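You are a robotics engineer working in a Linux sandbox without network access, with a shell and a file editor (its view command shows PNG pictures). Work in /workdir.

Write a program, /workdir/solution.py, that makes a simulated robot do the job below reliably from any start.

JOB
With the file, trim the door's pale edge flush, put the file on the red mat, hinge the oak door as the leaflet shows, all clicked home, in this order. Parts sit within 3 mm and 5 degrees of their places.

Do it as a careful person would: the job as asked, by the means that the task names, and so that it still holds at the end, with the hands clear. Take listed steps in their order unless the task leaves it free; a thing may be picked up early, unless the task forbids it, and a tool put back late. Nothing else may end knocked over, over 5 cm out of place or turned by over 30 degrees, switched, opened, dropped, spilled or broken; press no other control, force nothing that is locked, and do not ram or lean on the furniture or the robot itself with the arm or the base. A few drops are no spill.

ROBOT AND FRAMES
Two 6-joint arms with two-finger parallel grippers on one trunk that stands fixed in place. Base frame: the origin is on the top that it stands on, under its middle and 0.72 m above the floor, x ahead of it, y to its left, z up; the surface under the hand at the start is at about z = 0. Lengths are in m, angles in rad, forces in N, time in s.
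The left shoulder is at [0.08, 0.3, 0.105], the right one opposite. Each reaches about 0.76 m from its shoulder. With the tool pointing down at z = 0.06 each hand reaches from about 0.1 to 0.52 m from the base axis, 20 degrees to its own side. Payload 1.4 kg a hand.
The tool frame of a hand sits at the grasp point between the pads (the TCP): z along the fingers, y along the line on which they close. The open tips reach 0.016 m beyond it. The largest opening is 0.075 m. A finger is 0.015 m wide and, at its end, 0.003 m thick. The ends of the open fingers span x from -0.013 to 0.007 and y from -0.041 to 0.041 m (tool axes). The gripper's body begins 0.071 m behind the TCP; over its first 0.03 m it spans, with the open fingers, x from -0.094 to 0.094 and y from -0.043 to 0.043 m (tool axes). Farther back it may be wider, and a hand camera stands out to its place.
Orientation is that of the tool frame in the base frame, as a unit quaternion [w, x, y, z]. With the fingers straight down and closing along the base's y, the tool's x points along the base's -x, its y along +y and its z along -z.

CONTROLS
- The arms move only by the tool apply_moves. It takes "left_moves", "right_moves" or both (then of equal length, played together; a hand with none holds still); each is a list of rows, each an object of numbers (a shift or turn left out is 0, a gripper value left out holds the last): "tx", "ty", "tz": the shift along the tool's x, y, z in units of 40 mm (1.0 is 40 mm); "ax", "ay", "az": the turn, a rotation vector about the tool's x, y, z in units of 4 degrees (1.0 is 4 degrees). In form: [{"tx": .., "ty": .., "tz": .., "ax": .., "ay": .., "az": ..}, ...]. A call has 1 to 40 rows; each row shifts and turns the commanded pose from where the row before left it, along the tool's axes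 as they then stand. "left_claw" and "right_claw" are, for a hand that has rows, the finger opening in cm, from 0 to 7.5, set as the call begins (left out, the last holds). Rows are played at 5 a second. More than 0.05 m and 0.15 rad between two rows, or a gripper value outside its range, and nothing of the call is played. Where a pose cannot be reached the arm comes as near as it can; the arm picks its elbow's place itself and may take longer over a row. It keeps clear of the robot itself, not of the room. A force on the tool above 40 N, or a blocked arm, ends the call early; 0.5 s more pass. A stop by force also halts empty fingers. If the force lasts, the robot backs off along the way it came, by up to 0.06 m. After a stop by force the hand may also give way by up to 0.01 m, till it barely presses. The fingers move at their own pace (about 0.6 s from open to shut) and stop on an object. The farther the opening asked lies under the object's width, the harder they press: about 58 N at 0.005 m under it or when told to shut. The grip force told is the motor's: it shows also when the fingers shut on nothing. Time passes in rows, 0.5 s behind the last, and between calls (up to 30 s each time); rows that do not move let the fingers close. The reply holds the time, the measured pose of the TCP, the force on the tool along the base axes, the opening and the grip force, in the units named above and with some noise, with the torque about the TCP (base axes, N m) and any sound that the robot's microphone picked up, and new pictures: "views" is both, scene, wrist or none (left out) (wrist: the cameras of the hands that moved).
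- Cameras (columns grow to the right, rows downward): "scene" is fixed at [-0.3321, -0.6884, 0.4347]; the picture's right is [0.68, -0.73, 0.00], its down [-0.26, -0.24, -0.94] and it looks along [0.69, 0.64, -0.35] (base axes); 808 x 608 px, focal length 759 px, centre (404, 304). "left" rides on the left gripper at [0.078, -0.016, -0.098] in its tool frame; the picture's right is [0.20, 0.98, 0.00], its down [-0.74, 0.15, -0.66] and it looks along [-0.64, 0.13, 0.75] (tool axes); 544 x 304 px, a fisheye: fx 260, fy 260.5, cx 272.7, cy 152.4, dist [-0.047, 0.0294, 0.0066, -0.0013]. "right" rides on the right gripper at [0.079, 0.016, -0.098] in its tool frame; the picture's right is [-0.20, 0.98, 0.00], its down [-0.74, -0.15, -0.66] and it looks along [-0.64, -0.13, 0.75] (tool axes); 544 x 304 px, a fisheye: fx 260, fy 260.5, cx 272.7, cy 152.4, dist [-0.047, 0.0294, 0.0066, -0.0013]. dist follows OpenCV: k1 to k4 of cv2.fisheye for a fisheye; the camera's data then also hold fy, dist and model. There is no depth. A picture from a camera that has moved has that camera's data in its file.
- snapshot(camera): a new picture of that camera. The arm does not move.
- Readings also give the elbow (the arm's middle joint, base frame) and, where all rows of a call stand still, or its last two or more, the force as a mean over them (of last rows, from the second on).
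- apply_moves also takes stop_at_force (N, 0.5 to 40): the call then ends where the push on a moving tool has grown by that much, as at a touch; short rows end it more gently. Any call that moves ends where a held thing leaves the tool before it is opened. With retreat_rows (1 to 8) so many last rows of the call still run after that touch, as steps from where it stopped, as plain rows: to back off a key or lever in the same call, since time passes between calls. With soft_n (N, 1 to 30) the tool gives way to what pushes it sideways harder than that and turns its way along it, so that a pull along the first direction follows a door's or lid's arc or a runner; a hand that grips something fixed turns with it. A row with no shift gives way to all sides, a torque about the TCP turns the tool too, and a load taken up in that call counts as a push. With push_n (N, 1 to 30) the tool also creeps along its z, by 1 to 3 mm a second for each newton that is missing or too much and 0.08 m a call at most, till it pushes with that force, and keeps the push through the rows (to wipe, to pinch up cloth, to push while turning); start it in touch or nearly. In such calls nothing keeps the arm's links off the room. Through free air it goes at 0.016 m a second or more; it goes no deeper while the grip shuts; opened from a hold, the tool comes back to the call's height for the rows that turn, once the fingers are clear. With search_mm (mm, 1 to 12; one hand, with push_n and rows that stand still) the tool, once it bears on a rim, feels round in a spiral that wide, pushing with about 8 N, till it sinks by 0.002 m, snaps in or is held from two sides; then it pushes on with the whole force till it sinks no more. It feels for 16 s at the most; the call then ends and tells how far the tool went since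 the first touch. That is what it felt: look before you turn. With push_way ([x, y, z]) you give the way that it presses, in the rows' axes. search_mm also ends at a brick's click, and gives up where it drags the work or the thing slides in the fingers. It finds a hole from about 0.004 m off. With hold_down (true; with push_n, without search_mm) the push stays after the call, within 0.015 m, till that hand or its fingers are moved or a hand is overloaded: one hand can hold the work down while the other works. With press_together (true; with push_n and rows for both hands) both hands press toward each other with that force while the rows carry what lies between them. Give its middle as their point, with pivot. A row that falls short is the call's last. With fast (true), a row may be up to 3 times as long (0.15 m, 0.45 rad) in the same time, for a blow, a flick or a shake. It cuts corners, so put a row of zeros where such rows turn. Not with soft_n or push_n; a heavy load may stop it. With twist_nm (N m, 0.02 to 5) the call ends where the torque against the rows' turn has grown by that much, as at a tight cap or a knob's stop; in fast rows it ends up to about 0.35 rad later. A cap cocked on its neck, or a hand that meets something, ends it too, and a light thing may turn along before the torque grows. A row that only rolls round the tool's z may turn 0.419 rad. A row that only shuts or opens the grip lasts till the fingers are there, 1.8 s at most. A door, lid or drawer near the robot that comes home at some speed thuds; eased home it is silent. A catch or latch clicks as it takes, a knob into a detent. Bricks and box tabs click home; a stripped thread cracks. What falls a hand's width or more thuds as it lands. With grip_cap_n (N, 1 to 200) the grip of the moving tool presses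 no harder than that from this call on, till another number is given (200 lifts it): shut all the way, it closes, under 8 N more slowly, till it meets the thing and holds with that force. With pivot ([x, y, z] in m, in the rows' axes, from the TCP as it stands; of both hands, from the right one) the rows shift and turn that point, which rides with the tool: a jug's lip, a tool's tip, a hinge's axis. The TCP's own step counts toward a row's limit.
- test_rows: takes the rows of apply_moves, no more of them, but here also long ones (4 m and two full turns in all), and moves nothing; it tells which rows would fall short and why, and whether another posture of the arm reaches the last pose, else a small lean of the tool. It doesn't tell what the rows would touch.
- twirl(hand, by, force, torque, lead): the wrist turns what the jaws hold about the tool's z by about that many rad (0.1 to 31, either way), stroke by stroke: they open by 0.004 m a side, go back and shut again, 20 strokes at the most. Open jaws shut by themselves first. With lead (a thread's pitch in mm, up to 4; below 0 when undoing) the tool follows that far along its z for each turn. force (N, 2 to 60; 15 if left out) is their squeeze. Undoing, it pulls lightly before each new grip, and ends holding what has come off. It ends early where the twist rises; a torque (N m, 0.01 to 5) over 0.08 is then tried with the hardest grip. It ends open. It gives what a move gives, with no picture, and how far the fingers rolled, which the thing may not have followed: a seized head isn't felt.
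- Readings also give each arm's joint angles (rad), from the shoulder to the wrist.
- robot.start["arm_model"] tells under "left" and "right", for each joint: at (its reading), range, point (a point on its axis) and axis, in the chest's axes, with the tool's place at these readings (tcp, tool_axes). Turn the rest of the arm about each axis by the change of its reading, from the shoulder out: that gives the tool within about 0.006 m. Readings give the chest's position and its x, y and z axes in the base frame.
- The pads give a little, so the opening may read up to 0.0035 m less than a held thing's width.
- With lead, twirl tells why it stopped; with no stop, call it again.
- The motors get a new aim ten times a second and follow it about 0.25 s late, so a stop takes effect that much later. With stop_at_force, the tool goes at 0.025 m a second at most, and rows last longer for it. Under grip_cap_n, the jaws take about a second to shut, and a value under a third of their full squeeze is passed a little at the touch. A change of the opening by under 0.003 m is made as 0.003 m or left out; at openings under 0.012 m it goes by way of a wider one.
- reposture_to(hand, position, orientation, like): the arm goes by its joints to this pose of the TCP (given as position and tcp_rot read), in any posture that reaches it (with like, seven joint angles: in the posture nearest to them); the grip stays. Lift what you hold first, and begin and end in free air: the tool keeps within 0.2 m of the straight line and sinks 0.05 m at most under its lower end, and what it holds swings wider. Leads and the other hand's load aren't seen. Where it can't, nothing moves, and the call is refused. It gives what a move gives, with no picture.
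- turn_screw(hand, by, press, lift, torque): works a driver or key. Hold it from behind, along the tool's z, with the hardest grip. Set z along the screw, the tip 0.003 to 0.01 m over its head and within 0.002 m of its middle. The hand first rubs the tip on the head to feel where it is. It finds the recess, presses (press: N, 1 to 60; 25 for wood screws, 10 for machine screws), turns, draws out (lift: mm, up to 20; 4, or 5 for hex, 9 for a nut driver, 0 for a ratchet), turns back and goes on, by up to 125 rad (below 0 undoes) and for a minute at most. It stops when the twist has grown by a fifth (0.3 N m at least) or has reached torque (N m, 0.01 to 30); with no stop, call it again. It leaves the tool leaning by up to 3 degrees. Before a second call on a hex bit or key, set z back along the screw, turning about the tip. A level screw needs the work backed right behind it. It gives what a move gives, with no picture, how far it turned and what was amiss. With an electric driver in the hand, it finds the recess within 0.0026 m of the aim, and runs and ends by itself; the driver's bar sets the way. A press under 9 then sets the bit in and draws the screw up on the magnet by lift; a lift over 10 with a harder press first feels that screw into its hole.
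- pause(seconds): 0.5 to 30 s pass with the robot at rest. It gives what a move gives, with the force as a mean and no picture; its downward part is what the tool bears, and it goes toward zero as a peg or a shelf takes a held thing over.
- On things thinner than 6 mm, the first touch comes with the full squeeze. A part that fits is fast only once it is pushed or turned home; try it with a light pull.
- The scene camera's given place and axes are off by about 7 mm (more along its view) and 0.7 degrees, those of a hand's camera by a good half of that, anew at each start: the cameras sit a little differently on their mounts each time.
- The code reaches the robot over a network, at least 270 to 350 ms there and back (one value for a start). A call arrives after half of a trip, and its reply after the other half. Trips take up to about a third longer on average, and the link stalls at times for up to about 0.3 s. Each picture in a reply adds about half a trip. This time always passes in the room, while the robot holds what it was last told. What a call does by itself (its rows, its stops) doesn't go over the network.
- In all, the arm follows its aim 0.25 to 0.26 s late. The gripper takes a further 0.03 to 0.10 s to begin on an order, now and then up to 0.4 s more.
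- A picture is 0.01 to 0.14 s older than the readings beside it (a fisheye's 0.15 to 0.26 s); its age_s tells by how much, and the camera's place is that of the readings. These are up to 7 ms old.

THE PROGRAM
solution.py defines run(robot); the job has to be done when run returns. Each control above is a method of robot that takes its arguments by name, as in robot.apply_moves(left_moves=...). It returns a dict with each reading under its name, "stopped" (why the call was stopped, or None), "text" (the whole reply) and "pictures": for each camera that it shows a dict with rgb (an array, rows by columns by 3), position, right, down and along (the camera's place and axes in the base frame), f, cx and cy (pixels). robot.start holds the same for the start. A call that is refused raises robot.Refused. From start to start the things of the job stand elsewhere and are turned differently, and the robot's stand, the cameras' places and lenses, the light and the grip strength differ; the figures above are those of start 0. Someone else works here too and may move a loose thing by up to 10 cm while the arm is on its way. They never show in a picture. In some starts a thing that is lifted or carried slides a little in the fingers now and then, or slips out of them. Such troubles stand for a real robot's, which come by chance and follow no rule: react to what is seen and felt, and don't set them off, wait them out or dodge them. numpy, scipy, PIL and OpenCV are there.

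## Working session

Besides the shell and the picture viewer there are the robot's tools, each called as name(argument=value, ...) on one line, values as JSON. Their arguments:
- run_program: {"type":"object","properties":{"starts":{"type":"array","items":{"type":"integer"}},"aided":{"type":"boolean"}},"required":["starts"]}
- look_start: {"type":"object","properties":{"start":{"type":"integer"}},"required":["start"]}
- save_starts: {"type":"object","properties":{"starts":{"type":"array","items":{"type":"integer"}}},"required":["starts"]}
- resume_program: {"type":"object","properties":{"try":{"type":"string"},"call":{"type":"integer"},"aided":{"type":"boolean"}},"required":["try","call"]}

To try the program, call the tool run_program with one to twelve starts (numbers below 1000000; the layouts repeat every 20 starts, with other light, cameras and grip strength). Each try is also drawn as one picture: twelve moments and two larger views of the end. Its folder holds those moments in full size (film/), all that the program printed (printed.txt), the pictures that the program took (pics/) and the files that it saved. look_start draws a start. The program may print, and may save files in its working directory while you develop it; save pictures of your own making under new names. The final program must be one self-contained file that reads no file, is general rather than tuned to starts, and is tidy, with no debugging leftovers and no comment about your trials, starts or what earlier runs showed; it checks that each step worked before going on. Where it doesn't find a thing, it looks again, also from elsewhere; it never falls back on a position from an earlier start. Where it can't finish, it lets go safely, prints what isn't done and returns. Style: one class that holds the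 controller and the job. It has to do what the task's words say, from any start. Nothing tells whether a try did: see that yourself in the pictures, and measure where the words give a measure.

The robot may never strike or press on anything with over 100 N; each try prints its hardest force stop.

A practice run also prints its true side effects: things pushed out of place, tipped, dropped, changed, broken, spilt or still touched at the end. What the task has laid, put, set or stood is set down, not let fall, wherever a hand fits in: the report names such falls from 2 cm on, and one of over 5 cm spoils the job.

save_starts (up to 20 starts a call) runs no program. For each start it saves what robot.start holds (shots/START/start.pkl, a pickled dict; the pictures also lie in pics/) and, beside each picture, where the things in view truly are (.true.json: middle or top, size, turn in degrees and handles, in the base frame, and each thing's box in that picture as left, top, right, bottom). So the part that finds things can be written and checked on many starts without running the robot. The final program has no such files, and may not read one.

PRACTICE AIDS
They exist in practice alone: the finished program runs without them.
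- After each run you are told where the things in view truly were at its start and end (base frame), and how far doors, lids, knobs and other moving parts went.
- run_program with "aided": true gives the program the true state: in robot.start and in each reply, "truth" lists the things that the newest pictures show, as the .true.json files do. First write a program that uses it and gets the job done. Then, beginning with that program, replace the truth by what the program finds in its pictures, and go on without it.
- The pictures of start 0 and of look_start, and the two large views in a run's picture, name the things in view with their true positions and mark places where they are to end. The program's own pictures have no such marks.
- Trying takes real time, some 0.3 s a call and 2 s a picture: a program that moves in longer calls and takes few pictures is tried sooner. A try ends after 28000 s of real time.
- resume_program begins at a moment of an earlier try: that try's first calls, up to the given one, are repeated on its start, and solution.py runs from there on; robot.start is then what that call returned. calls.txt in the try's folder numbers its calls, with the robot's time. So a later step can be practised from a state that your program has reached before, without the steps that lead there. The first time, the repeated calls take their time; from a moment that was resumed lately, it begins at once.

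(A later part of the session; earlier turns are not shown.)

```bash
cd /workdir; cat dev/src/70_handling.py dev/src/80_job.py
```

```text
    # ------------------------------------------------------------------ choosing grips

    def grip_costs(self, hand, shape, frames, room):
        """The cost of each grip on each pose of a part, and that pose's twin which gives it."""
        frames, grips = frames[:, None] @ shape.twins, shape.grips
        closing, along = (frames[..., 2, :3] @ grips.frames[:, :3, axis].T for axis in (1, 2))
        state, twin, grip = np.nonzero((along < -0.62) & (np.abs(closing) < 0.36))
        costs = np.full(along.shape, np.inf)
        costs[state, twin, grip] = self.pose_costs(hand, frames[state, twin] @ grips.frames[grip],
                                                   grips.widths[grip] + FINGER_ROOM, room)
        costs += 3 * np.abs(closing)
        return costs.min(1), costs.argmin(1)

    def resting_poses(self, part):
        """Poses in which a part can be left for a new grip, and what each one costs."""
        shape, frames, costs = part.shape, [], []
        spots = [(CUP_X, CUP_Y), (CUP_X, -CUP_Y)] if shape.name == "hinge" else RESTING_SPOTS
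        for x, y in spots if shape.name != "file" else ():
            if self.is_free(np.array([x, y, height_under(self.floor, np.array([x, y])) + 0.01]), 0.025, part):
                for rest, cost in zip(shape.rests, shape.rest_costs):
                    yaws = np.arange(0.0, 360 / (len(shape.twins) if abs(rest[2, 2]) > 0.99 else 1), 15)
                    frames += list(dropped(shape, pose((x, y, 0), turn_about(EZ, yaws) @ rest), self.floor))
                    costs += [cost] * len(yaws)
        return frames, costs

    def plan(self, part, seat, resting=True):
        """The next stage of a part's cheapest way to seat: by which hand and grip, from which twin, to where."""
        shape, room = part.shape, self.room(part)
        frames, extra = self.resting_poses(part) if resting else ([], [])
        frames, extra = np.array([part.pose, seat] + frames), np.array([np.inf, 0] + extra)
        costs, twins = map(np.array, zip(*(self.grip_costs(hand, shape, frames, room) for hand in HANDS)))
        left = np.where(extra == 0, 0, np.inf)
        for _ in range(4):
            onward = costs + (left + extra)[:, None]
            whole = costs + onward.min(1, keepdims=True) + shape.grips.costs
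            left = np.where(extra == 0, 0, whole.min((0, 2)))
        side, grip = np.unravel_index(whole[:, 0].argmin(), whole[:, 0].shape)
        state = onward[side, :, grip].argmin()
        return Record(cost=left[0], hand=HANDS[side], grip=grip, twin=shape.twins[twins[side, 0, grip]],
                      target=frames[state] @ shape.twins[twins[side, state, grip]], final=state == 1)

    def best_plan(self, part, seat):
        direct = self.plan(part, seat, False)
        return direct if direct.cost < 4 else self.plan(part, seat)

    # ------------------------------------------------------------------ taking and leaving things

    def pick(self, hand, part, grip):
        """Takes a thing by that grip and lifts it; tells whether it is in the hand."""
        shape, arm = part.shape, self.arms[hand]
        frame, width = shape.grips.frames[grip], shape.grips.widths[grip]
        opening, tool = width + (0.025 if shape.name == "file" else FINGER_ROOM), part.pose @ frame
        if not self.travel(hand, backed_off(tool, 0.03), claw=opening, picture=True):
            self.shunned.append((hand, tool))
            return False
        freedom = np.array([1, 1, 0, 0, 0, len(shape.twins) < 3])
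        found, share = self.fit_again(shape, self.look(hand), part.pose, freedom, 0.006 if shape.name == "file" else 0.0025)
        self.note("hover", part, found, share)
        part.sharp = False
        if share < 0.08:
            return False
        part.pose = found if len(shape.twins) < 3 else pose(found[:3, 3], part.pose[:3, :3])
        tool = part.pose @ frame
        if self.move(hand, backed_off(tool, 0.012), backed_off(tool, 0.001), step=0.012, rest=1):
            self.settle(hand, tool, 0.0007, 3)
            self.send(hand, [], 1, rest=5, claw=0)
            part.width, part.grip = width, inverse(frame)
            slip = twist_between(part.grip, inverse(self.tool(hand)) @ part.pose)
            arm.held, part.in_hand = part, nudged(part.grip, slip * IN_FINGERS)
            part.taken = part.in_hand
            self.note("shut", part, hand, tool)
            if self.holds(hand) and self.opening(hand) < width + 0.002:
                self.move(hand, shifted(self.tool(hand), 0.022 * EZ), step=0.01, rest=1)
                return self.holds(hand)
        self.shunned.append((hand, tool))
        self.let_go(hand, opening)
        return False

    def holds(self, hand):
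        part = self.arms[hand].held
        return part is not None and self.opening(hand) > part.width - 0.0055

    def held_pose(self, hand):
        return self.tool(hand) @ self.arms[hand].held.in_hand

    def let_go(self, hand, opening):
        """Eases the hand, opens it and takes it up and away."""
        arm = self.arms[hand]
        self.press(hand, TIP, self.tool(hand), np.zeros(3), rest=2)
        if self.holds(hand):
            arm.held.pose = self.held_pose(hand)
        if arm.held is not None:
            arm.held.in_hand, arm.held = None, None
        self.send(hand, [], 1, rest=5, claw=opening)
        tool = self.tool(hand)
        self.move(hand, backed_off(tool, 0.012), backed_off(tool, 0.03), step=0.008)

    def check_grip(self, hand):
        """Looks where the held thing sits in the fingers, and where the hand is."""
        part, view = self.arms[hand].held, self.look(hand)
        close = Record(**dict(vars(view), frame=self.mount(hand)))
        if part.shape.name == "file":
            pinch = apply(part.grip, FILE_GRIP * EX)
            part.creep, part.in_hand = best_turn(part.shape, close, pinch, EY, part.taken, np.arange(-30, 30.1, 1))
            self.note("in hand", part, part.in_hand, part.creep)
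            return view
        found, share = self.fit_again(part.shape, close, part.in_hand, IN_FINGERS, 0.002, ())
        self.note("in hand", part, found, share)
        if share > 0.1:
            part.in_hand = found
        return view

    def hover(self, hand, frame):
        """Brings the held thing to frame, checked by a look; returns the last view, or None if it cannot."""
        part, view = self.arms[hand].held, None
        for go in (self.travel, self.move, self.move):
            options = dict(picture=True) if go == self.travel else dict(picture=True, rest=2)
            if not go(hand, frame @ inverse(part.in_hand), **options) or not self.holds(hand):
                return None
            view = self.check_grip(hand)
            if length(self.held_pose(hand)[:3, 3] - frame[:3, 3]) < 0.003:
                break
        return view

    def bear(self, hand, frame, forces, **options):
        """Presses with the held thing's lowest point, which is meant to be as in frame."""
        part = self.arms[hand].held
        lowest = part.in_hand[:3, 3] + part.in_hand[:3, 2] * part.shape.corners[:, 2].min() * (frame[2, 2] > 0.9)
        return self.press(hand, lowest, frame @ inverse(part.in_hand), forces, **options) and self.holds(hand)

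    def put_down(self, hand, frame):
        """Sets the held thing down on level ground; tells whether it got there."""
        part = self.arms[hand].held
        if self.hover(hand, shifted(frame, 0.012 * EZ)) is None:
            return False
        if not self.move(hand, shifted(frame, 0.001 * EZ) @ inverse(part.in_hand), step=0.005):
            return False
        self.bear(hand, frame, np.outer((2, 3.5), -EZ), rest=2)
        self.let_go(hand, part.width + FINGER_ROOM + 0.004)
        return True

    # ------------------------------------------------------------------ putting parts into their holes

    def shake(self, hand, frame, way, rows, swing, sweep):
        """Rubs the held part over frame, quickly along way and slowly across it; returns where it then is."""
        k = np.arange(rows + 1)
        quick = swing * (-1) ** (k // 2) * np.minimum(1, np.minimum((k + 1) / 3, (rows - k) / 5))
        slow, down = sweep * np.sin(2 * np.pi * k / rows), np.interp(k, (rows - 6, rows), (4.5, 7))
        self.bear(hand, frame, np.c_[quick, slow, down] @ np.array([way, np.cross(EZ, way), -EZ]), rest=1)
        self.note("shake", hand, frame)
        return self.held_pose(hand)[:3, 3] - frame[:3, 3]

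    def seek_hole(self, hand, mouth, way):
        """Feels for the hole with the held part, whose pose at the hole's mouth is given; tells whether it sank in."""
        part, lead = self.arms[hand].held, np.zeros(3)
        if not self.move(hand, shifted(mouth, -0.001 * EZ) @ inverse(part.in_hand)):
            return False
        for rows, swing, sweep in ((10, 1.8, 0), (38, 2.2, 0.9), (38, 2.6, 1.3)):
            miss = self.shake(hand, shifted(mouth, lead), way, rows, swing, sweep) + lead
            if miss[2] < -0.002 or not self.holds(hand):
                return self.holds(hand)
            lead = lead - np.clip(miss, -0.003, 0.003) * (1, 1, 0)
        return False

    def withdraw(self, hand):
        k = np.arange(11)
        frames = shifted(self.held_pose(hand), np.outer(k, 0.0015 * EZ))
        part, forces = self.arms[hand].held, np.c_[0.7 * (-1) ** k, 0.7 * (-1) ** (k // 2), 2 + 0 * k] * (k < 8)[:, None]
        self.press(hand, part.in_hand[:3, 3], frames @ inverse(part.in_hand), forces)

    def clicked(self):
        heard = " ".join(line for line in self.reading["text"].splitlines() if "heard" in line)
        return "snap" in heard or "click" in heard

    def push_home(self, hand, seat):
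        """Pushes the held part down ever harder; tells whether it clicked."""
        for force in (9, 13, 17, 21, 25):
            frame = pose(self.held_pose(hand)[:3, 3], seat[:3, :3])
            if self.clicked() or not self.bear(hand, frame, np.outer((force - 2, force), -EZ), rest=3):
                break
            self.note("push", hand, seat, force)
        return self.clicked()

    def insert(self, hand, seat):
        """Puts the held part into its hole and home; tells whether it sits."""
        part = self.arms[hand].held
        name, depth = part.shape.name, -part.shape.corners[:, 2].min()
        cup = np.array([CUP_X, np.sign(seat[1, 3]) * CUP_Y, seat[2, 3]])
        way = EX if name == "hinge" else unit(seat[:3, 3] - cup)
        for attempt in range(3):
            mouth = shifted(seat, np.r_[self.random.normal(size=2) * 0.0006 * attempt, depth])
            view = self.hover(hand, shifted(mouth, 0.007 * EZ))
            if view is None:
                return False
            if name == "pin":
                mouth = shifted(mouth, (turn_about(EZ, self.hinge_yaw(view, cup[1])) - np.eye(3)) @ (seat[:3, 3] - cup))
            if self.seek_hole(hand, mouth, way):
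                level = max(self.held_pose(hand)[2, 3] - seat[2, 3], 0) if name != "hinge" else 0
                left = self.shake(hand, shifted(seat, level * EZ), way, 20, 1.2, 1.2)[2] + level
                if left < 0.002 if name == "hinge" else self.push_home(hand, seat):
                    self.let_go(hand, part.width + FINGER_ROOM)
                    part.pose = seat
                    return True
            if not self.holds(hand):
                return False
            self.withdraw(hand)
        return False

    def hinge_yaw(self, view, y):
        """How far the hinge in the cup at y is turned (degrees)."""
        cup = np.array([CUP_X, y, DOOR_TOP])
        yaw = best_turn(self.shapes["hinge"], view, cup, EZ, pose(cup), np.arange(-20, 20.1, 0.5))[0]
        self.note("yaw", y, yaw)
        return yaw

    # ------------------------------------------------------------------ the job

    def put_aside(self, hand):
        """Leaves what the hand holds on the nearest free place; looks for it if it has slipped out."""
        part, spot = self.arms[hand].held, self.tool(hand)[:3, 3]
        if part is None:
            return
        frames = np.array([part.pose] + self.resting_poses(part)[0])
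        costs = self.pose_costs(hand, frames @ inverse(part.in_hand), part.width + FINGER_ROOM, self.room())
        costs += 10 * length(frames[:, :3, 3] - spot) + 2 * length(twist_between(self.held_pose(hand), frames)[:, 3:])
        for frame in frames[np.argsort(costs)[:3]]:
            if self.holds(hand) and self.leave(hand, frame):
                return
        spot = self.tool(hand)[:3, 3]
        self.let_go(hand, 0.06)
        self.find_again(part, spot)

    def leave(self, hand, frame):
        in_cup = self.arms[hand].held.shape.name == "hinge" and frame[2, 3] > DOOR_TOP - 0.003
        return self.insert(hand, frame) if in_cup else self.put_down(hand, frame)

    def advance(self, part, seat):
        """Takes a loose thing one stage on its way to seat, and leaves the hand empty; tells whether it is there."""
        if not part.sharp and not self.examine(part):
            self.find_again(part, part.pose[:3, 3])
            return False
        plan = self.best_plan(part, seat)
        self.note("plan", part, plan)
        if not np.isfinite(plan.cost):
            part.sharp = False
            return False
        part.pose = part.pose @ plan.twin
        done = self.pick(plan.hand, part, plan.grip)
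        if done and plan.final and part.shape.name != "file":
            part.seated = done = self.insert(plan.hand, plan.target)
        elif done:
            done = self.leave(plan.hand, plan.target)
        self.put_aside(plan.hand)
        return done and plan.final

    def fill(self, name, seat):
        """Gets a part of that name into seat; tells whether one sits there."""
        part = None
        for _ in range(14):
            loose = [other for other in self.known(name) if not other.seated]
            if not loose:
                self.find([name])
                loose = [other for other in self.known(name) if not other.seated]
                if not loose:
                    return False
            if not any(other is part for other in loose):
                part = min(loose, key=lambda other: self.plan(other, seat, False).cost)
            if self.advance(part, seat):
                return True
        return False

    def hinge_door(self):
        """Fits hinges, pins and covers in the leaflet's order; returns what could not be fitted."""
        for name, offsets in (("hinge", [(0, 0, 0)]),
                              ("pin", [(HOLE_X - CUP_X, y, FLANGE_TOP) for y in (-HOLE_Y, HOLE_Y)]),
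                              ("cover", [(SLOT_X, 0, ARM_TOP)])):
            seats = [pose(np.add((CUP_X, y, DOOR_TOP), offset)) for y in (-CUP_Y, CUP_Y) for offset in offsets]
            if not all([self.fill(name, seat) for seat in seats]):
                return f"not every {name} is fitted, and the steps after that are left"
        return None

    def proud_places(self):
        """Where along the door's edge the pale band still stands over the top, or could not be seen."""
        ys = np.arange(-0.144, 0.145, 0.002)
        ridges, distances = np.ones(len(ys)), np.full(len(ys), 0.26)
        for y, swerve in ((-0.1, 10), (0, 20), (0.1, 25), (-0.12, -10), (0.12, -10), (-0.05, 30), (0.05, -20)):
            if (distances[np.abs(ys - y) < 0.05] >= 0.26).any():
                for view in self.views_of(np.array([EDGE_X, y, DOOR_TOP]), (swerve,), 0.18, True):
                    ridge, seen = ridge_heights(view, ys)
                    distance = length(np.stack(np.broadcast_arrays(EDGE_X, ys, DOOR_TOP), 1) - view.frame[:3, 3])
                    nearer = seen & (distance < distances)
                    ridges[nearer], distances[nearer] = ridge[nearer], distance[nearer]
        self.note("ridges", ridges)
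        return ys[np.convolve(ridges > 0.1, np.ones(9), "same") >= 7]

    def stroke_costs(self, in_hand, ends, room):
        """For strokes between the ends at each of several yaws: their cost, and the file's poses at the ends."""
        yaws, ys = combinations(np.arange(-45.0, 76, 5), ends)
        frames = filing_pose(ys, yaws)
        costs = self.pose_costs("right", frames @ inverse(in_hand), 0.025, room) + np.abs(yaws - 50) / 80
        handle = self.shapes["file"].outline[self.shapes["file"].outline[:, 0] < FILE_GRIP - 0.02]
        costs[gap_under(room[2], apply(frames, handle)) < 0.002] = np.inf
        return costs.reshape(-1, len(ends)).sum(1), frames.reshape(-1, len(ends), 4, 4)

    def filing_grip(self, file, stretches):
        """The grip, from the handle's side, that suits both the file as it lies and the strokes; None if none does."""
        grips, room = file.shape.grips, self.room(file)
        costs = self.grip_costs("right", file.shape, file.pose[None], room)[0][0]
        usable = np.flatnonzero(np.isfinite(costs) & (grips.frames[:, 0, 0] < 0) & (grips.frames[:, 0, 2] > 0.25))
        totals = [costs[grip] + sum(min(self.stroke_costs(inverse(grips.frames[grip]), ends, room)[0].min(), 50)
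                                    for ends in stretches) + 30 * abs(grips.frames[grip, 0, 2] - 0.42) for grip in usable]
        return usable[np.argmin(totals)] if totals else None

    def file_stretch(self, ends):
        """Draws the held file to and fro over a stretch of the edge; tells whether the grip was still fit for it."""
        file = self.arms["right"].held
        costs, frames = self.stroke_costs(file.in_hand, ends, self.room())
        first, last = frames[costs.argmin()]
        self.note("stretch", ends, heading(first), costs.min())
        if not np.isfinite(costs.min()) or self.hover("right", shifted(first, 0.015 * EZ)) is None:
            return self.holds("right")
        if abs(file.creep) > 8:
            return False
        shares = np.tile((0, 1 / 3, 2 / 3, 1, 1, 1, 2 / 3, 1 / 3, 0, 0), 4)
        drags = np.tile((1, 1, 1, 1, 0.7, -1, -1, -1, -1, -0.7), 4)
        frames = shifted(first, np.outer(shares, last[:3, 3] - first[:3, 3]))
        contact = apply(file.in_hand @ inverse(first), np.array([EDGE_X, ends[0], DOOR_TOP]))
        self.move("right", first @ inverse(file.in_hand), step=0.008)
        for _ in range(3):
            if not self.holds("right") or not self.press("right", contact, frames @ inverse(file.in_hand),
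                                                         np.outer(drags, 3 * EY) - 5.5 * EZ):
                break
            self.note("stroked", first)
        if self.holds("right"):
            self.move("right", shifted(self.tool("right"), 0.012 * EZ), step=0.01)
        return self.holds("right")

    def trim_edge(self):
        """Files the edge flush and leaves the file on the mat; returns what is not done."""
        bounds = np.linspace(0.014 - DOOR_HALF[1], DOOR_HALF[1] - 0.014, 7)
        stretches = [(first - 0.006, last + 0.006) for first, last in zip(bounds, bounds[1:])]
        rest, todo = laid_file(self.shapes["file"], (0, MAT_Y, 0), 30.0, self.floor), stretches
        for _ in range(20):
            self.find(["file"])
            if self.missing("file"):
                return "the file was not found"
            file = self.known("file")[0]
            if not file.sharp and not self.examine(file):
                self.find_again(file, file.pose[:3, 3])
                continue
            on_mat = (np.abs(twist_between(rest, file.pose)) < (0.02, 0.02, 0.004, 0.2, 0.05, 0.2)).all()
            if on_mat and not todo:
                return None
            grip = self.filing_grip(file, todo) if todo else None
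            if grip is None:
                self.advance(file, rest)
                continue
            if self.pick("right", file, grip):
                while todo and self.file_stretch(todo[0]):
                    todo = todo[1:]
            if self.holds("right"):
                self.put_down("right", rest)
            self.put_aside("right")
            if not todo:
                places = self.proud_places()
                todo = [ends for ends in stretches if ((places > ends[0] + 0.004) & (places < ends[1] - 0.004)).any()]
        return "the edge is not flush all along" if todo else "the file is not on the mat"

    def do_job(self):
        """Returns what is not done, or None."""
        if not self.get_bearings():
            return "the job board was not found"
        self.search(list(HOLDERS), NEAR_SPOTS, (0,))
        trouble = self.trim_edge()
        if trouble:
            return trouble + ", so the door is not hinged"
        self.find(list(HOLDERS))
        return self.hinge_door()

    def run(self):
        try:
            trouble = self.do_job()
        except self.robot.Refused as refusal:
            trouble = f"the robot refused a move ({refusal})"
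        for hand in sorted(HANDS, key=lambda hand: self.arms[hand].parked):
            self.put_aside(hand)
            if self.arms[hand].sighted:
                self.park(hand)
        print(f"Not done: {trouble}." if trouble else "The edge is flush, the file is on the mat and the door is hinged.")


def run(robot):
    DoorJob(robot).run()
```

```bash
cd /workdir; cat dev/src/47_room.py dev/src/50_sight.py dev/src/60_parts.py
```

```text
    # ------------------------------------------------------------------ keeping clear of things

    def room(self, without=None):
        """Height maps of all that stands on the table, widened by 1, 4 and 12 mm."""
        things, tall = np.zeros_like(self.floor), np.zeros_like(self.floor)
        solids = [apply(part.pose, solid.corners) for part in self.parts for solid in part.shape.solids
                  if part is not without and part.in_hand is None]
        for corners in sorted(solids, key=lambda corners: corners[:, 2].max()):
            draw_level(things, corners[:, :2], corners[:, 2].max())
        leaflets = np.arange(MAP_SIZE[0]) / 1000 + MAP_CORNER[0] - BOARD_HALF[0] + 0.008
        tall += np.clip(2.7 * leaflets, 0, 0.3)[:, None]
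        for hand in HANDS:
            draw_level(tall, rectangle(-0.04, 0.04, 0.1), 0.004, self.foot(hand)[:2])
            draw_level(tall, circle(0.058), 0.3, self.foot(hand)[:2])
        draw_level(tall, circle(0.062), 0.5, inverse(self.board)[:2, 3])
        return [np.maximum(widened(np.maximum(self.floor, things), cells), tall) for cells in (1, 4, 12)]

    def gripper_points(self, tools, openings):
        openings = np.asarray(openings)[..., None, None]
        return apply(tools, self.gripper.points + openings / 2 * self.gripper.sides[:, None] * EY)

    def elbow_room(self, hand, joints, openings):
        """How far the hand and its camera stay from the limit that the robot keeps round the arm's own base."""
        arm = self.arms[hand]
        tools = shifted(self.chain(arm, joints)[0], -arm.points[0] * (1, 1, 0))
        gripper, camera = self.gripper_points(tools, openings)[:, :-27], apply(tools, arm.mount[:3, 3])
        gripper, camera = (length(points - points[..., 2:].clip(0, 0.085) * EZ) for points in (gripper, camera))
        return np.minimum(gripper.min(1) - 0.083, camera - 0.12)

    def pose_costs(self, hand, tools, openings, room, margin=0.0):
        """How awkward each tool pose is; infinite where it is out of reach or has less than margin under it."""
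        costs, openings = np.full(len(tools), np.inf), np.broadcast_to(openings, len(tools))
        for first in range(0, len(tools), 4000):
            joints, raised = (self.solve(hand, shifted(tools[first:first + 4000], lift * EZ), 1) for lift in (0, 0.03))
            slack = np.minimum(self.slack(hand, joints), self.slack(hand, raised) + 0.03)
            some, joints, slack = first + np.flatnonzero(slack > 0.05), joints[slack > 0.05], slack[slack > 0.05]
            points = self.gripper_points(tools[some], openings[some])
            tight, loose = (gap_under(heights, points) - margin for heights in room[:2])
            free = self.elbow_room(hand, joints, openings[some])
            lean = np.degrees(np.arccos(-tools[some, 2, 2].clip(-1, 1)))
            cost = 0.06 / slack + (lean / 45) ** 2 + 0.15 * joints[:, 5] ** 2 + 2 * np.clip(1 - free / 0.025, 0, 1)
            cost += np.clip(-loose / 0.002, 0, 1) + np.clip(1 - tight / 0.0015, 0, 1)
            costs[some] = np.where((tight > 0) & (free > 0), cost, np.inf)
        for other, tool in self.shunned:
            near = (length(tools[:, :3, 3] - tool[:3, 3]) < 0.01) & ((tools * tool)[:, :3, :3].sum((1, 2)) > 2.96)
            costs += 4.0 * near * (other == hand)
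        return costs

    def route(self, hand, stations, heights, margin):
        """Joint readings through these stations, raised so that margin stays under the gripper and what it holds."""
        arm = self.arms[hand]
        path = np.vstack([np.linspace(first, second, int(np.abs(second - first).max() / 0.07) + 2)
                          for first, second in zip(stations, stations[1:])])
        tools = self.true_chain(hand, path)[0] @ arm.local
        points = [self.gripper_points(tools, opening) for opening in (self.opening(hand), 0.075 * (arm.held is None))]
        if arm.held is not None:
            points[1] = apply(tools @ arm.held.in_hand, arm.held.shape.outline)
        lifts = np.clip(margin - gap_under(heights, np.concatenate(points, 1)), 0, None)
        path = self.solve(hand, shifted(tools, cv2.dilate(lifts[:, None], np.ones((3, 1))) * EZ))
        ways = np.vstack([stations[0], path])
        fits = lifts.max() < 0.14 and all(room.min() > min(room[0] - 0.005, 0) for room in
                                          (self.slack(hand, ways), self.elbow_room(hand, ways, self.opening(hand)) + 0.005))
        return np.vstack([path, stations[-1]]) if fits else None

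    def travel(self, hand, target, **options):
        """Takes the tool to target over all that is in its way, after the other hand has made room."""
        other = HANDS[hand == "left"]
        if not self.arms[other].parked and not self.park(other):
            return False
        self.arms[hand].parked = False
        return self.go_over(hand, target, **options)

    def go_over(self, hand, target, **options):
        arm, heights = self.arms[hand], self.room()[2]
        here, there = self.read_joints(hand), self.solve(hand, target)
        middle = self.solve(hand, tool_pose(self.foot(hand) + (0.24, 0, 0.14), 0, 5))
        middle[0] = (here[0] + there[0]) / 2
        for margin in (0.05, 0.025, 0.008) if arm.held is None else (0.022, 0.008):
            for stations in ((here, there), (here, middle, there)):
                path = self.route(hand, stations, heights, margin)
                if path is not None:
                    return self.follow(hand, path, 0.045, rest=2, **options)
        return False

    def park(self, hand):
        side = 1 if hand == "left" else -1
        self.arms[hand].parked = self.go_over(hand, tool_pose(self.foot(hand) + (0.2, side * 0.12, 0.18), side * 20, 5))
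        return self.arms[hand].parked

    def gaze(self, hand, spot, swerve, distance, ahead=False):
        """A view of spot from about that distance; None if there is none.

        It looks about swerve degrees off the arm's own line or, with ahead, off the board's x axis.
        """
        way, eye = EX if ahead else spot - self.foot(hand), self.mount(hand)[:3, 3]
        turns, leans, scales = combinations(np.arange(-90, 91, 10.0), np.arange(-48, 41, 8.0), (1, 1.1, 1.25, 1.4))
        tools = tool_pose((0, 0, 0), np.degrees(np.arctan2(way[1], way[0])) + swerve + turns, 5 + leans)
        aims = eye + unit(TIP + 0.012 * EX - eye) * distance * scales[:, None]
        tools = shifted(tools, spot - apply(tools, aims[:, None])[:, 0])
        costs = self.pose_costs(hand, tools, 0.075, self.room(), 0.015) + np.abs(turns) / 20 + np.abs(leans) / 16 + 8 * scales
        eyes = apply(tools, eye)
        costs[~unblocked(eyes, spot + 0.002 * EZ) | ahead & (unit(spot - eyes)[:, 0] < 0.38)] = np.inf
        if np.isfinite(costs.min()) and self.travel(hand, tools[costs.argmin()], claw=0.075, picture=True):
            return self.look(hand)
        return None

    def nearest_hands(self, spot):
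        """The hands in the order in which they suit a look at spot; one that is at work comes first if it can."""
        return sorted(HANDS, key=lambda hand: length(spot - self.foot(hand)) + 0.12 * self.arms[hand].parked)

    def views_of(self, spot, swerves, distance, ahead=False):
        """Views of spot from several sides, by the first hand that gets any."""
        for hand in self.nearest_hands(spot):
            views = list(filter(None, (self.gaze(hand, spot, swerve, distance, ahead) for swerve in swerves)))
            if views:
                return views
        return []

    # ------------------------------------------------------------------ seeing where the hands are

    def find_board(self, views, weights):
        """Lays the mat's outline over the red that the views show; tells whether it fits."""
        step, best = 0.004, (0, None)
        xs, ys = np.arange(0.0, 0.64, step), np.arange(-0.7, 0.25, step)
        size = np.round(np.array(MAT_HALF) * 2 / step).astype(int)
        outline = np.pad(np.ones(size, np.float32), 8, constant_values=-3)
        for yaw in np.radians(np.arange(-20, 21, 2)):
            grid = plane_grid(xs, ys, MAT_TOP) @ turn(EZ * yaw).T
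            red = sum(weight * sample(redness(view.rgb), project(view, grid)) for view, weight in zip(views, weights))
            scores = cv2.GaussianBlur(cv2.matchTemplate(red, outline, cv2.TM_CCORR), (0, 0), 2)
            if scores.max() > best[0]:
                row, column = np.unravel_index(scores.argmax(), scores.shape) + (np.array(outline.shape) - 1) / 2
                middle = np.array([xs[0] + row * step, ys[0] + column * step - MAT_Y, 0])
                best = (scores.max(), pose(turn(EZ * yaw) @ middle, turn(EZ * yaw)))
        if best[0] < 0.15 * size.prod():
            return False
        self.board = best[1]
        return True

    def gripper_mask(self, view, tool, opening):
        """Where the picture shows the gripper itself or lies outside the lens."""
        rows, columns = np.indices(view.rgb.shape[:2])
        mask = (np.hypot(columns - view.centre[0], rows - view.centre[1]) > 268).astype(np.uint8)
        mask[:2] = mask[-2:] = 1
        hulls = [[(x, y, -0.072) for x in (-0.09, 0.008) for y in np.linspace(-0.05, 0.05, 7)]]
        for sign in (1, -1):
            sections = [[(x, sign * (opening / 2 + y), z) for x in (back, front) for y in (0, thick)]
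                        for z, back, front, thick in FINGER]
            hulls += [first + second for first, second in zip(sections, sections[1:])]
        for hull in hulls:
            fill_hull(mask, view, apply(tool, hull))
        return mask

    def calibrate_mount(self, hand, picture):
        """Places the camera on the hand by where it sees the open fingertips."""
        arm = self.arms[hand]
        view = make_view(picture, arm.mount)
        tips = TIP + np.outer((1, -1), EY) * (self.opening(hand) / 2 + 0.0015)
        found = [find_tip(view, pixel) for pixel in project(view, tips)]
        if any(pixel is None for pixel in found):
            return
        frame = arm.mount
        for _ in range(4):
            miss = (project(view, tips, frame) - found).ravel()
            slopes = np.stack([(project(view, tips, shifted(frame, 1e-6 * axis)) - found).ravel() - miss
                               for axis in np.eye(3)], 1) / 1e-6
            frame = shifted(frame, -np.linalg.lstsq(slopes, miss, rcond=None)[0])
        if np.abs(miss).max() < 1.5 and length(frame[:3, 3] - arm.mount[:3, 3]) < 0.02:
            arm.tips.append(frame[:3, 3])
            arm.mount = pose(np.median(arm.tips, 0), frame[:3, :3])

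    def picture(self, hand):
        """The picture that came with the last move, or else a new one."""
        pictures, self.reading = self.reading.get("pictures") or {}, dict(self.reading, pictures=None)
        return pictures[hand] if hand in pictures else self.robot.snapshot(camera=hand)["pictures"][hand]

    def look(self, hand):
        """A picture from the hand, with the camera placed by the board's edges; the arm learns from it."""
        arm, picture = self.arms[hand], self.picture(hand)
        joints = self.read_joints(hand) - arm.strain
        if len(arm.tips) < 5 and self.opening(hand) > 0.07:
            self.calibrate_mount(hand, picture)
        tool, points, axes = self.true_chain(hand, joints)
        view = make_view(picture, tool @ self.mount(hand))
        view.hand, view.smooth = hand, cv2.GaussianBlur(view.rgb.astype(np.float32), (0, 0), 0.7)
        view.gripper = self.gripper_mask(view, tool, self.opening(hand))
        view.blocked = cv2.dilate(self.hidden(view, tool), np.ones((9, 9), np.uint8))

        eye = view.frame[:3, 3]
        by_joint = np.vstack([np.cross(axes, eye - points).T, axes.T])
        by_mount = np.vstack([np.cross(tool[:3, :3].T, eye - apply(tool, TIP)).T, tool[:3, :3]])
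        by_lean = np.vstack([np.cross((EX, EY), eye - points[0]).T, np.eye(3, 2)])
        slopes = np.hstack([np.eye(6, 3), by_joint, (by_joint * self.loads(arm, joints))[:, 1:5], by_mount, by_lean])
        doubt = slopes @ arm.doubt @ slopes.T + by_joint @ by_joint.T * 0.002 ** 2 + np.diag([4e-4] * 3 + [1e-3] * 3) ** 2
        fits = [fit_board(view, doubt, np.zeros(6), (7, 4, 3, 2.5))]
        if fits[0][2] < 0.7 or not arm.sighted:
            fits += [fit_board(view, doubt, twist, (7, 4, 3, 2.5)) for twist in rough_twists(view, 3 * doubt, self.random)]
        twist, left, view.agree = max(fits, key=lambda fit: fit[2])
        view.twist, view.doubt = twist, doubt
        if view.agree > (0.35 if arm.sighted else 0.6):
            gain = arm.doubt @ slopes.T @ np.linalg.inv(doubt)
            arm.errors = arm.errors + gain @ twist
            arm.doubt = arm.doubt - gain @ (doubt - left) @ gain.T + np.diag(0.05 * gain @ twist) ** 2
            arm.sighted, view.frame, view.doubt = True, nudged(view.frame, twist), left
        view.tool = view.frame @ inverse(self.mount(hand))
        arm.local = inverse(self.true_chain(hand, joints)[0]) @ view.tool
        return view

    def hidden(self, view, tool):
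        """Where the gripper or a known part may hide the board's edges."""
        mask, held = view.gripper.copy(), self.arms[view.hand].held
        for part in self.parts:
            frame = tool @ part.in_hand if part is held else part.pose
            if (frame[:3, 3] - view.frame[:3, 3]) @ view.frame[:3, 2] > 0.03:
                for solid in part.shape.solids:
                    fill_hull(mask, view, apply(frame, solid.corners))
        return mask


    def get_bearings(self):
        """Finds the board, and lets each arm learn its errors from a few looks at it."""
        views, weights = [make_view(self.robot.start["pictures"][camera]) for camera in ("scene", "right")], [1, 0.2]
        for x, y in ((0.3, -0.3), (0.3, -0.15), (0.28, -0.42)):
            self.move("right", tool_pose((x, y, 0.22), 0, 15), rest=2, picture=True)
            views, weights = views + [make_view(self.picture("right"))], weights + [0.3]
            if self.find_board(views, weights):
                break
        else:
            return False
        for hand, side in (("right", -1), ("left", 1)):
            arm = self.arms[hand]
            stations = ((-0.05, 0.13, 0.2, -15, 15), (-0.1, 0.13, 0.13, -70, 10), (-0.03, 0.12, 0.12, 20, 20),
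                        (-0.08, 0.25, 0.13, 0, 0), (-0.05, 0.05, 0.17, -30, 10), (-0.02, 0.2, 0.17, -45, 10))
            for count, (x, y, z, yaw, pitch) in enumerate(stations):
                joints = self.solve(hand, tool_pose((x, side * y, z), side * yaw, pitch))
                if self.slack(hand, joints) > 0 and (count < 4 or not arm.sighted):
                    self.swing(hand, joints, rest=2, picture=True)
                    self.look(hand)
            if not arm.sighted:
                return False
            if hand == "right":
                self.board = self.board @ pose(-arm.errors[:3] * (1, 1, 0))
                arm.errors[:2] = 0
                self.park(hand)
        return True

    # ------------------------------------------------------------------ finding things

    def table_grid(self, height):
        """Points 2 mm apart, at that height over table, board and door."""
        grid = plane_grid(np.arange(-0.4, 0.22, 0.002), np.arange(-0.6, 0.7, 0.002), 0.0)
        grid[..., 2] = cv2.morphologyEx(height_under(self.floor, grid), cv2.MORPH_CLOSE, np.ones((23, 23))) + height
        return grid

    def fit_near(self, shape, views, spot, spread, hints=()):
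        """The best pose of a part near spot in the views, and the share of its edges that they confirm."""
        windows = [make_window(view, spot, shape.radius + 1.5 * spread + 0.004) for view in views]
        count, fits = int(2000 + spread ** 2 * 1e7), []
        starts = [rest_guesses(shape, rest, spot, spread, count, self.floor, self.random) for rest in shape.rests]
        for frames in starts + [hint[None] for hint in hints]:
            fits.append(fit_shape(shape, windows, frames, lambda tried: rest_cost(shape, tried, self.floor), self.random))
        frame, score = max(fits, key=lambda fit: fit[1])
        return levelled(shape, frame), score / len(windows) / shape.table[..., 6].sum(-1).mean()

    def fit_again(self, shape, view, frame, freedom, spread, boxes=(BOARD_BOX, DOOR_BOX)):
        """Like fit_near, for one view of a part that can have moved only a little, in the ways that freedom allows."""
        window = make_window(view, apply(frame, shape.middle), shape.radius + 3 * spread, boxes)
        scale, middle = np.repeat([1, 1 / (shape.radius + 0.006)], 3) * spread, frame @ pose(shape.middle)
        whole = max(edge_match(shape, window, frame[None], 2)[1][0], 0.3 * shape.table[..., 6].sum(-1).mean())

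        def cost(tried):
            off = length(twist_between(middle, tried @ pose(shape.middle)) / scale)
            return 0.06 * whole * np.sqrt(off ** 2 + 0.03)

        twists = self.random.normal(size=(1500, 6)) * scale * freedom * self.random.random((1500, 1)) * 1.5
        best, _ = fit_shape(shape, [window], nudged(middle, twists) @ pose(-shape.middle), cost, self.random, freedom)
        return best, fit_score(shape, [window], best[None], 2)[0] / whole

    def fit_file(self, views):
        """The file's pose, by its black handle and grey blade, and how well they show."""
        grid = self.table_grid(0.008)
        marks = sum(file_marks(view, grid) for view in views)
        marks = cv2.GaussianBlur((marks[..., :2] - 0.35 * marks[..., 2:]) / np.maximum(marks[..., 2:], 1), (0, 0), 2.5)
        along = np.arange(-0.182, 0.16, 0.008)
        wanted = np.c_[np.select([along < -0.086, along < -0.06], [1, -2], -0.1), 0.6 * (along > -0.07)]
        handles = grid[::2, ::2][widened(marks[..., 0], 15)[::2, ::2] > 0.1]
        if not len(handles):
            return None, 0
        tried = np.c_[handles[self.random.integers(len(handles), size=32000), :2], self.random.uniform(0, 2 * np.pi, 32000)]
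        for scatter in (0.012, 0.006, 0.003, 0.0015, 0.0007):
            ways = np.c_[np.cos(tried[:, 2]), np.sin(tried[:, 2])]
            points = tried[:, None, :2] + (along[:, None] + 0.135) * ways[:, None]
            scores = (sample(marks, (points - grid[0, 0, :2])[..., ::-1] / 0.002) * wanted).sum((1, 2))
            best = tried[np.argsort(-scores)[:40]]
            tried = np.repeat(best, 200, 0) + self.random.normal(size=(8000, 3)) * scatter * (1, 1, 6)
        x, y, yaw = best[0]
        spot = (x + 0.135 * np.cos(yaw), y + 0.135 * np.sin(yaw), 0)
        return laid_file(self.shapes["file"], spot, np.degrees(yaw), self.floor), scores.max() / wanted.clip(0).sum() / 0.65

    def known(self, name):
        return [part for part in self.parts if part.shape.name == name]

    def missing(self, name):
        return len(self.known(name)) < (1 if name == "file" else len(HOLDERS[name]))

    def forget(self, part):
        self.parts = [other for other in self.parts if other is not part]

    def is_free(self, spot, margin, without=None):
        """Whether spot lies clear of the known things, the robot's own feet and the leaflets."""
        taken = any(length(apply(part.pose, solid.points) - spot).min() < margin
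                    for part in self.parts if part is not without for solid in part.shape.solids)
        on_plate = any((np.abs(spot - self.foot(hand))[:2] < (0.045, 0.108)).all() for hand in HANDS)
        return not (taken or on_plate or spot[0] > 0.17 or length(apply(self.board, spot)[:2]) < 0.07)

    def candidates(self, shape, views):
        """Poses in which the views may show such a part, the likeliest first."""
        if shape.name == "file":
            frame, share = self.fit_file(views)
            return [frame] if share > 0.18 else []
        grid, spread = self.table_grid(0.012), 0.028 if shape.name == "hinge" else 0.011
        patches = [patch for view in views for patch in blobs(view, grid, 1 if shape.name == "pin" else -1)]
        homes = [pose((*middle, BOARD_TOP)) for middle in HOLDERS[shape.name]]
        spots = [(apply(frame, shape.middle), 0.002, [frame]) for frame in homes]
        for _, spot in sorted(patches, key=lambda patch: -patch[0]):
            if all(length(spot - other) > spread for other, _, hints in spots if not hints) and self.is_free(spot, 0.011):
                spots.append((spot, spread, []))
        fits = []
        for spot, reach, hints in spots[:16]:
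            near = sorted(((length(view.frame[:3, 3] - spot), i) for i, view in enumerate(views)
                           if in_sight(view, spot + 0.003 * EZ)))
            near = [views[i] for distance, i in near[:3] if distance < 1.35 * near[0][0]]
            if near and not any(length(apply(frame, shape.middle) - spot) < shape.radius for share, frame in fits if share > 0.2):
                frame, share = self.fit_near(shape, near, spot, reach, hints)
                if share > 0 and not hints:
                    frame, share = self.fit_near(shape, near, apply(frame, shape.middle), 0.008, [frame])
                fits.append((share, frame))
        return [frame for share, frame in sorted(fits, key=lambda fit: -fit[0]) if share > 0.09]

    def examine(self, part):
        """Settles a loose thing's pose by close views from two sides; tells whether it is there."""
        shape, spot = part.shape, apply(part.pose, part.shape.middle)
        if shape.name == "file":
            views = self.views_of(apply(part.pose, -0.09 * EX), (-20, 20), 0.27)
            frame, share = self.fit_file(views) if views else (None, 0)
        else:
            views = self.views_of(spot, (-45, 45), 0.18)
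            frame, share = self.fit_near(shape, views, spot, 0.008, [part.pose]) if views else (None, 0)
        self.note("examine", part, frame, share)
        part.sharp = share > 0.2 and (shape.name == "file" or self.is_free(apply(frame, shape.middle), 0.005, part))
        if part.sharp:
            part.pose = frame
        return part.sharp

    def search(self, names, spots, swerves):
        """Looks at spots, and adds those of the missing things that show there."""
        if not any(map(self.missing, names)):
            return
        spots = [np.r_[spot[:2], height_under(self.floor, np.array(spot)) + 0.01] for spot in spots]
        views = [view for spot in spots for view in self.views_of(spot, swerves, 0.25)]
        for name in filter(self.missing, names if views else ()):
            shape, tried = self.shapes[name], []
            for frame in self.candidates(shape, views):
                spot = apply(frame, shape.middle)
                if self.missing(name) and self.is_free(spot, 0.006) and all(length(spot - other) > 0.008 for other in tried):
                    part = Record(shape=shape, pose=frame, sharp=False, seated=False, in_hand=None)
                    self.parts.append(part)
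                    tried.append(spot)
                    if not self.examine(part):
                        self.forget(part)

    def find(self, names, spot=None):
        """Looks for what is missing: round spot, where such things are kept, and then all over."""
        if spot is not None:
            self.search(names, [spot], (-50, 0, 50))
        self.search(names, [(-0.05, MAT_Y)] if names == ["file"] else NEAR_SPOTS, (0,))
        for swerve in (35, -35):
            self.search(names, NEAR_SPOTS[::-1], (swerve,))
            self.search(names, FAR_SPOTS, (-swerve / 2,))

    def find_again(self, part, spot):
        self.forget(part)
        self.find([part.shape.name], spot)

    def note(self, *a):
        pass
```

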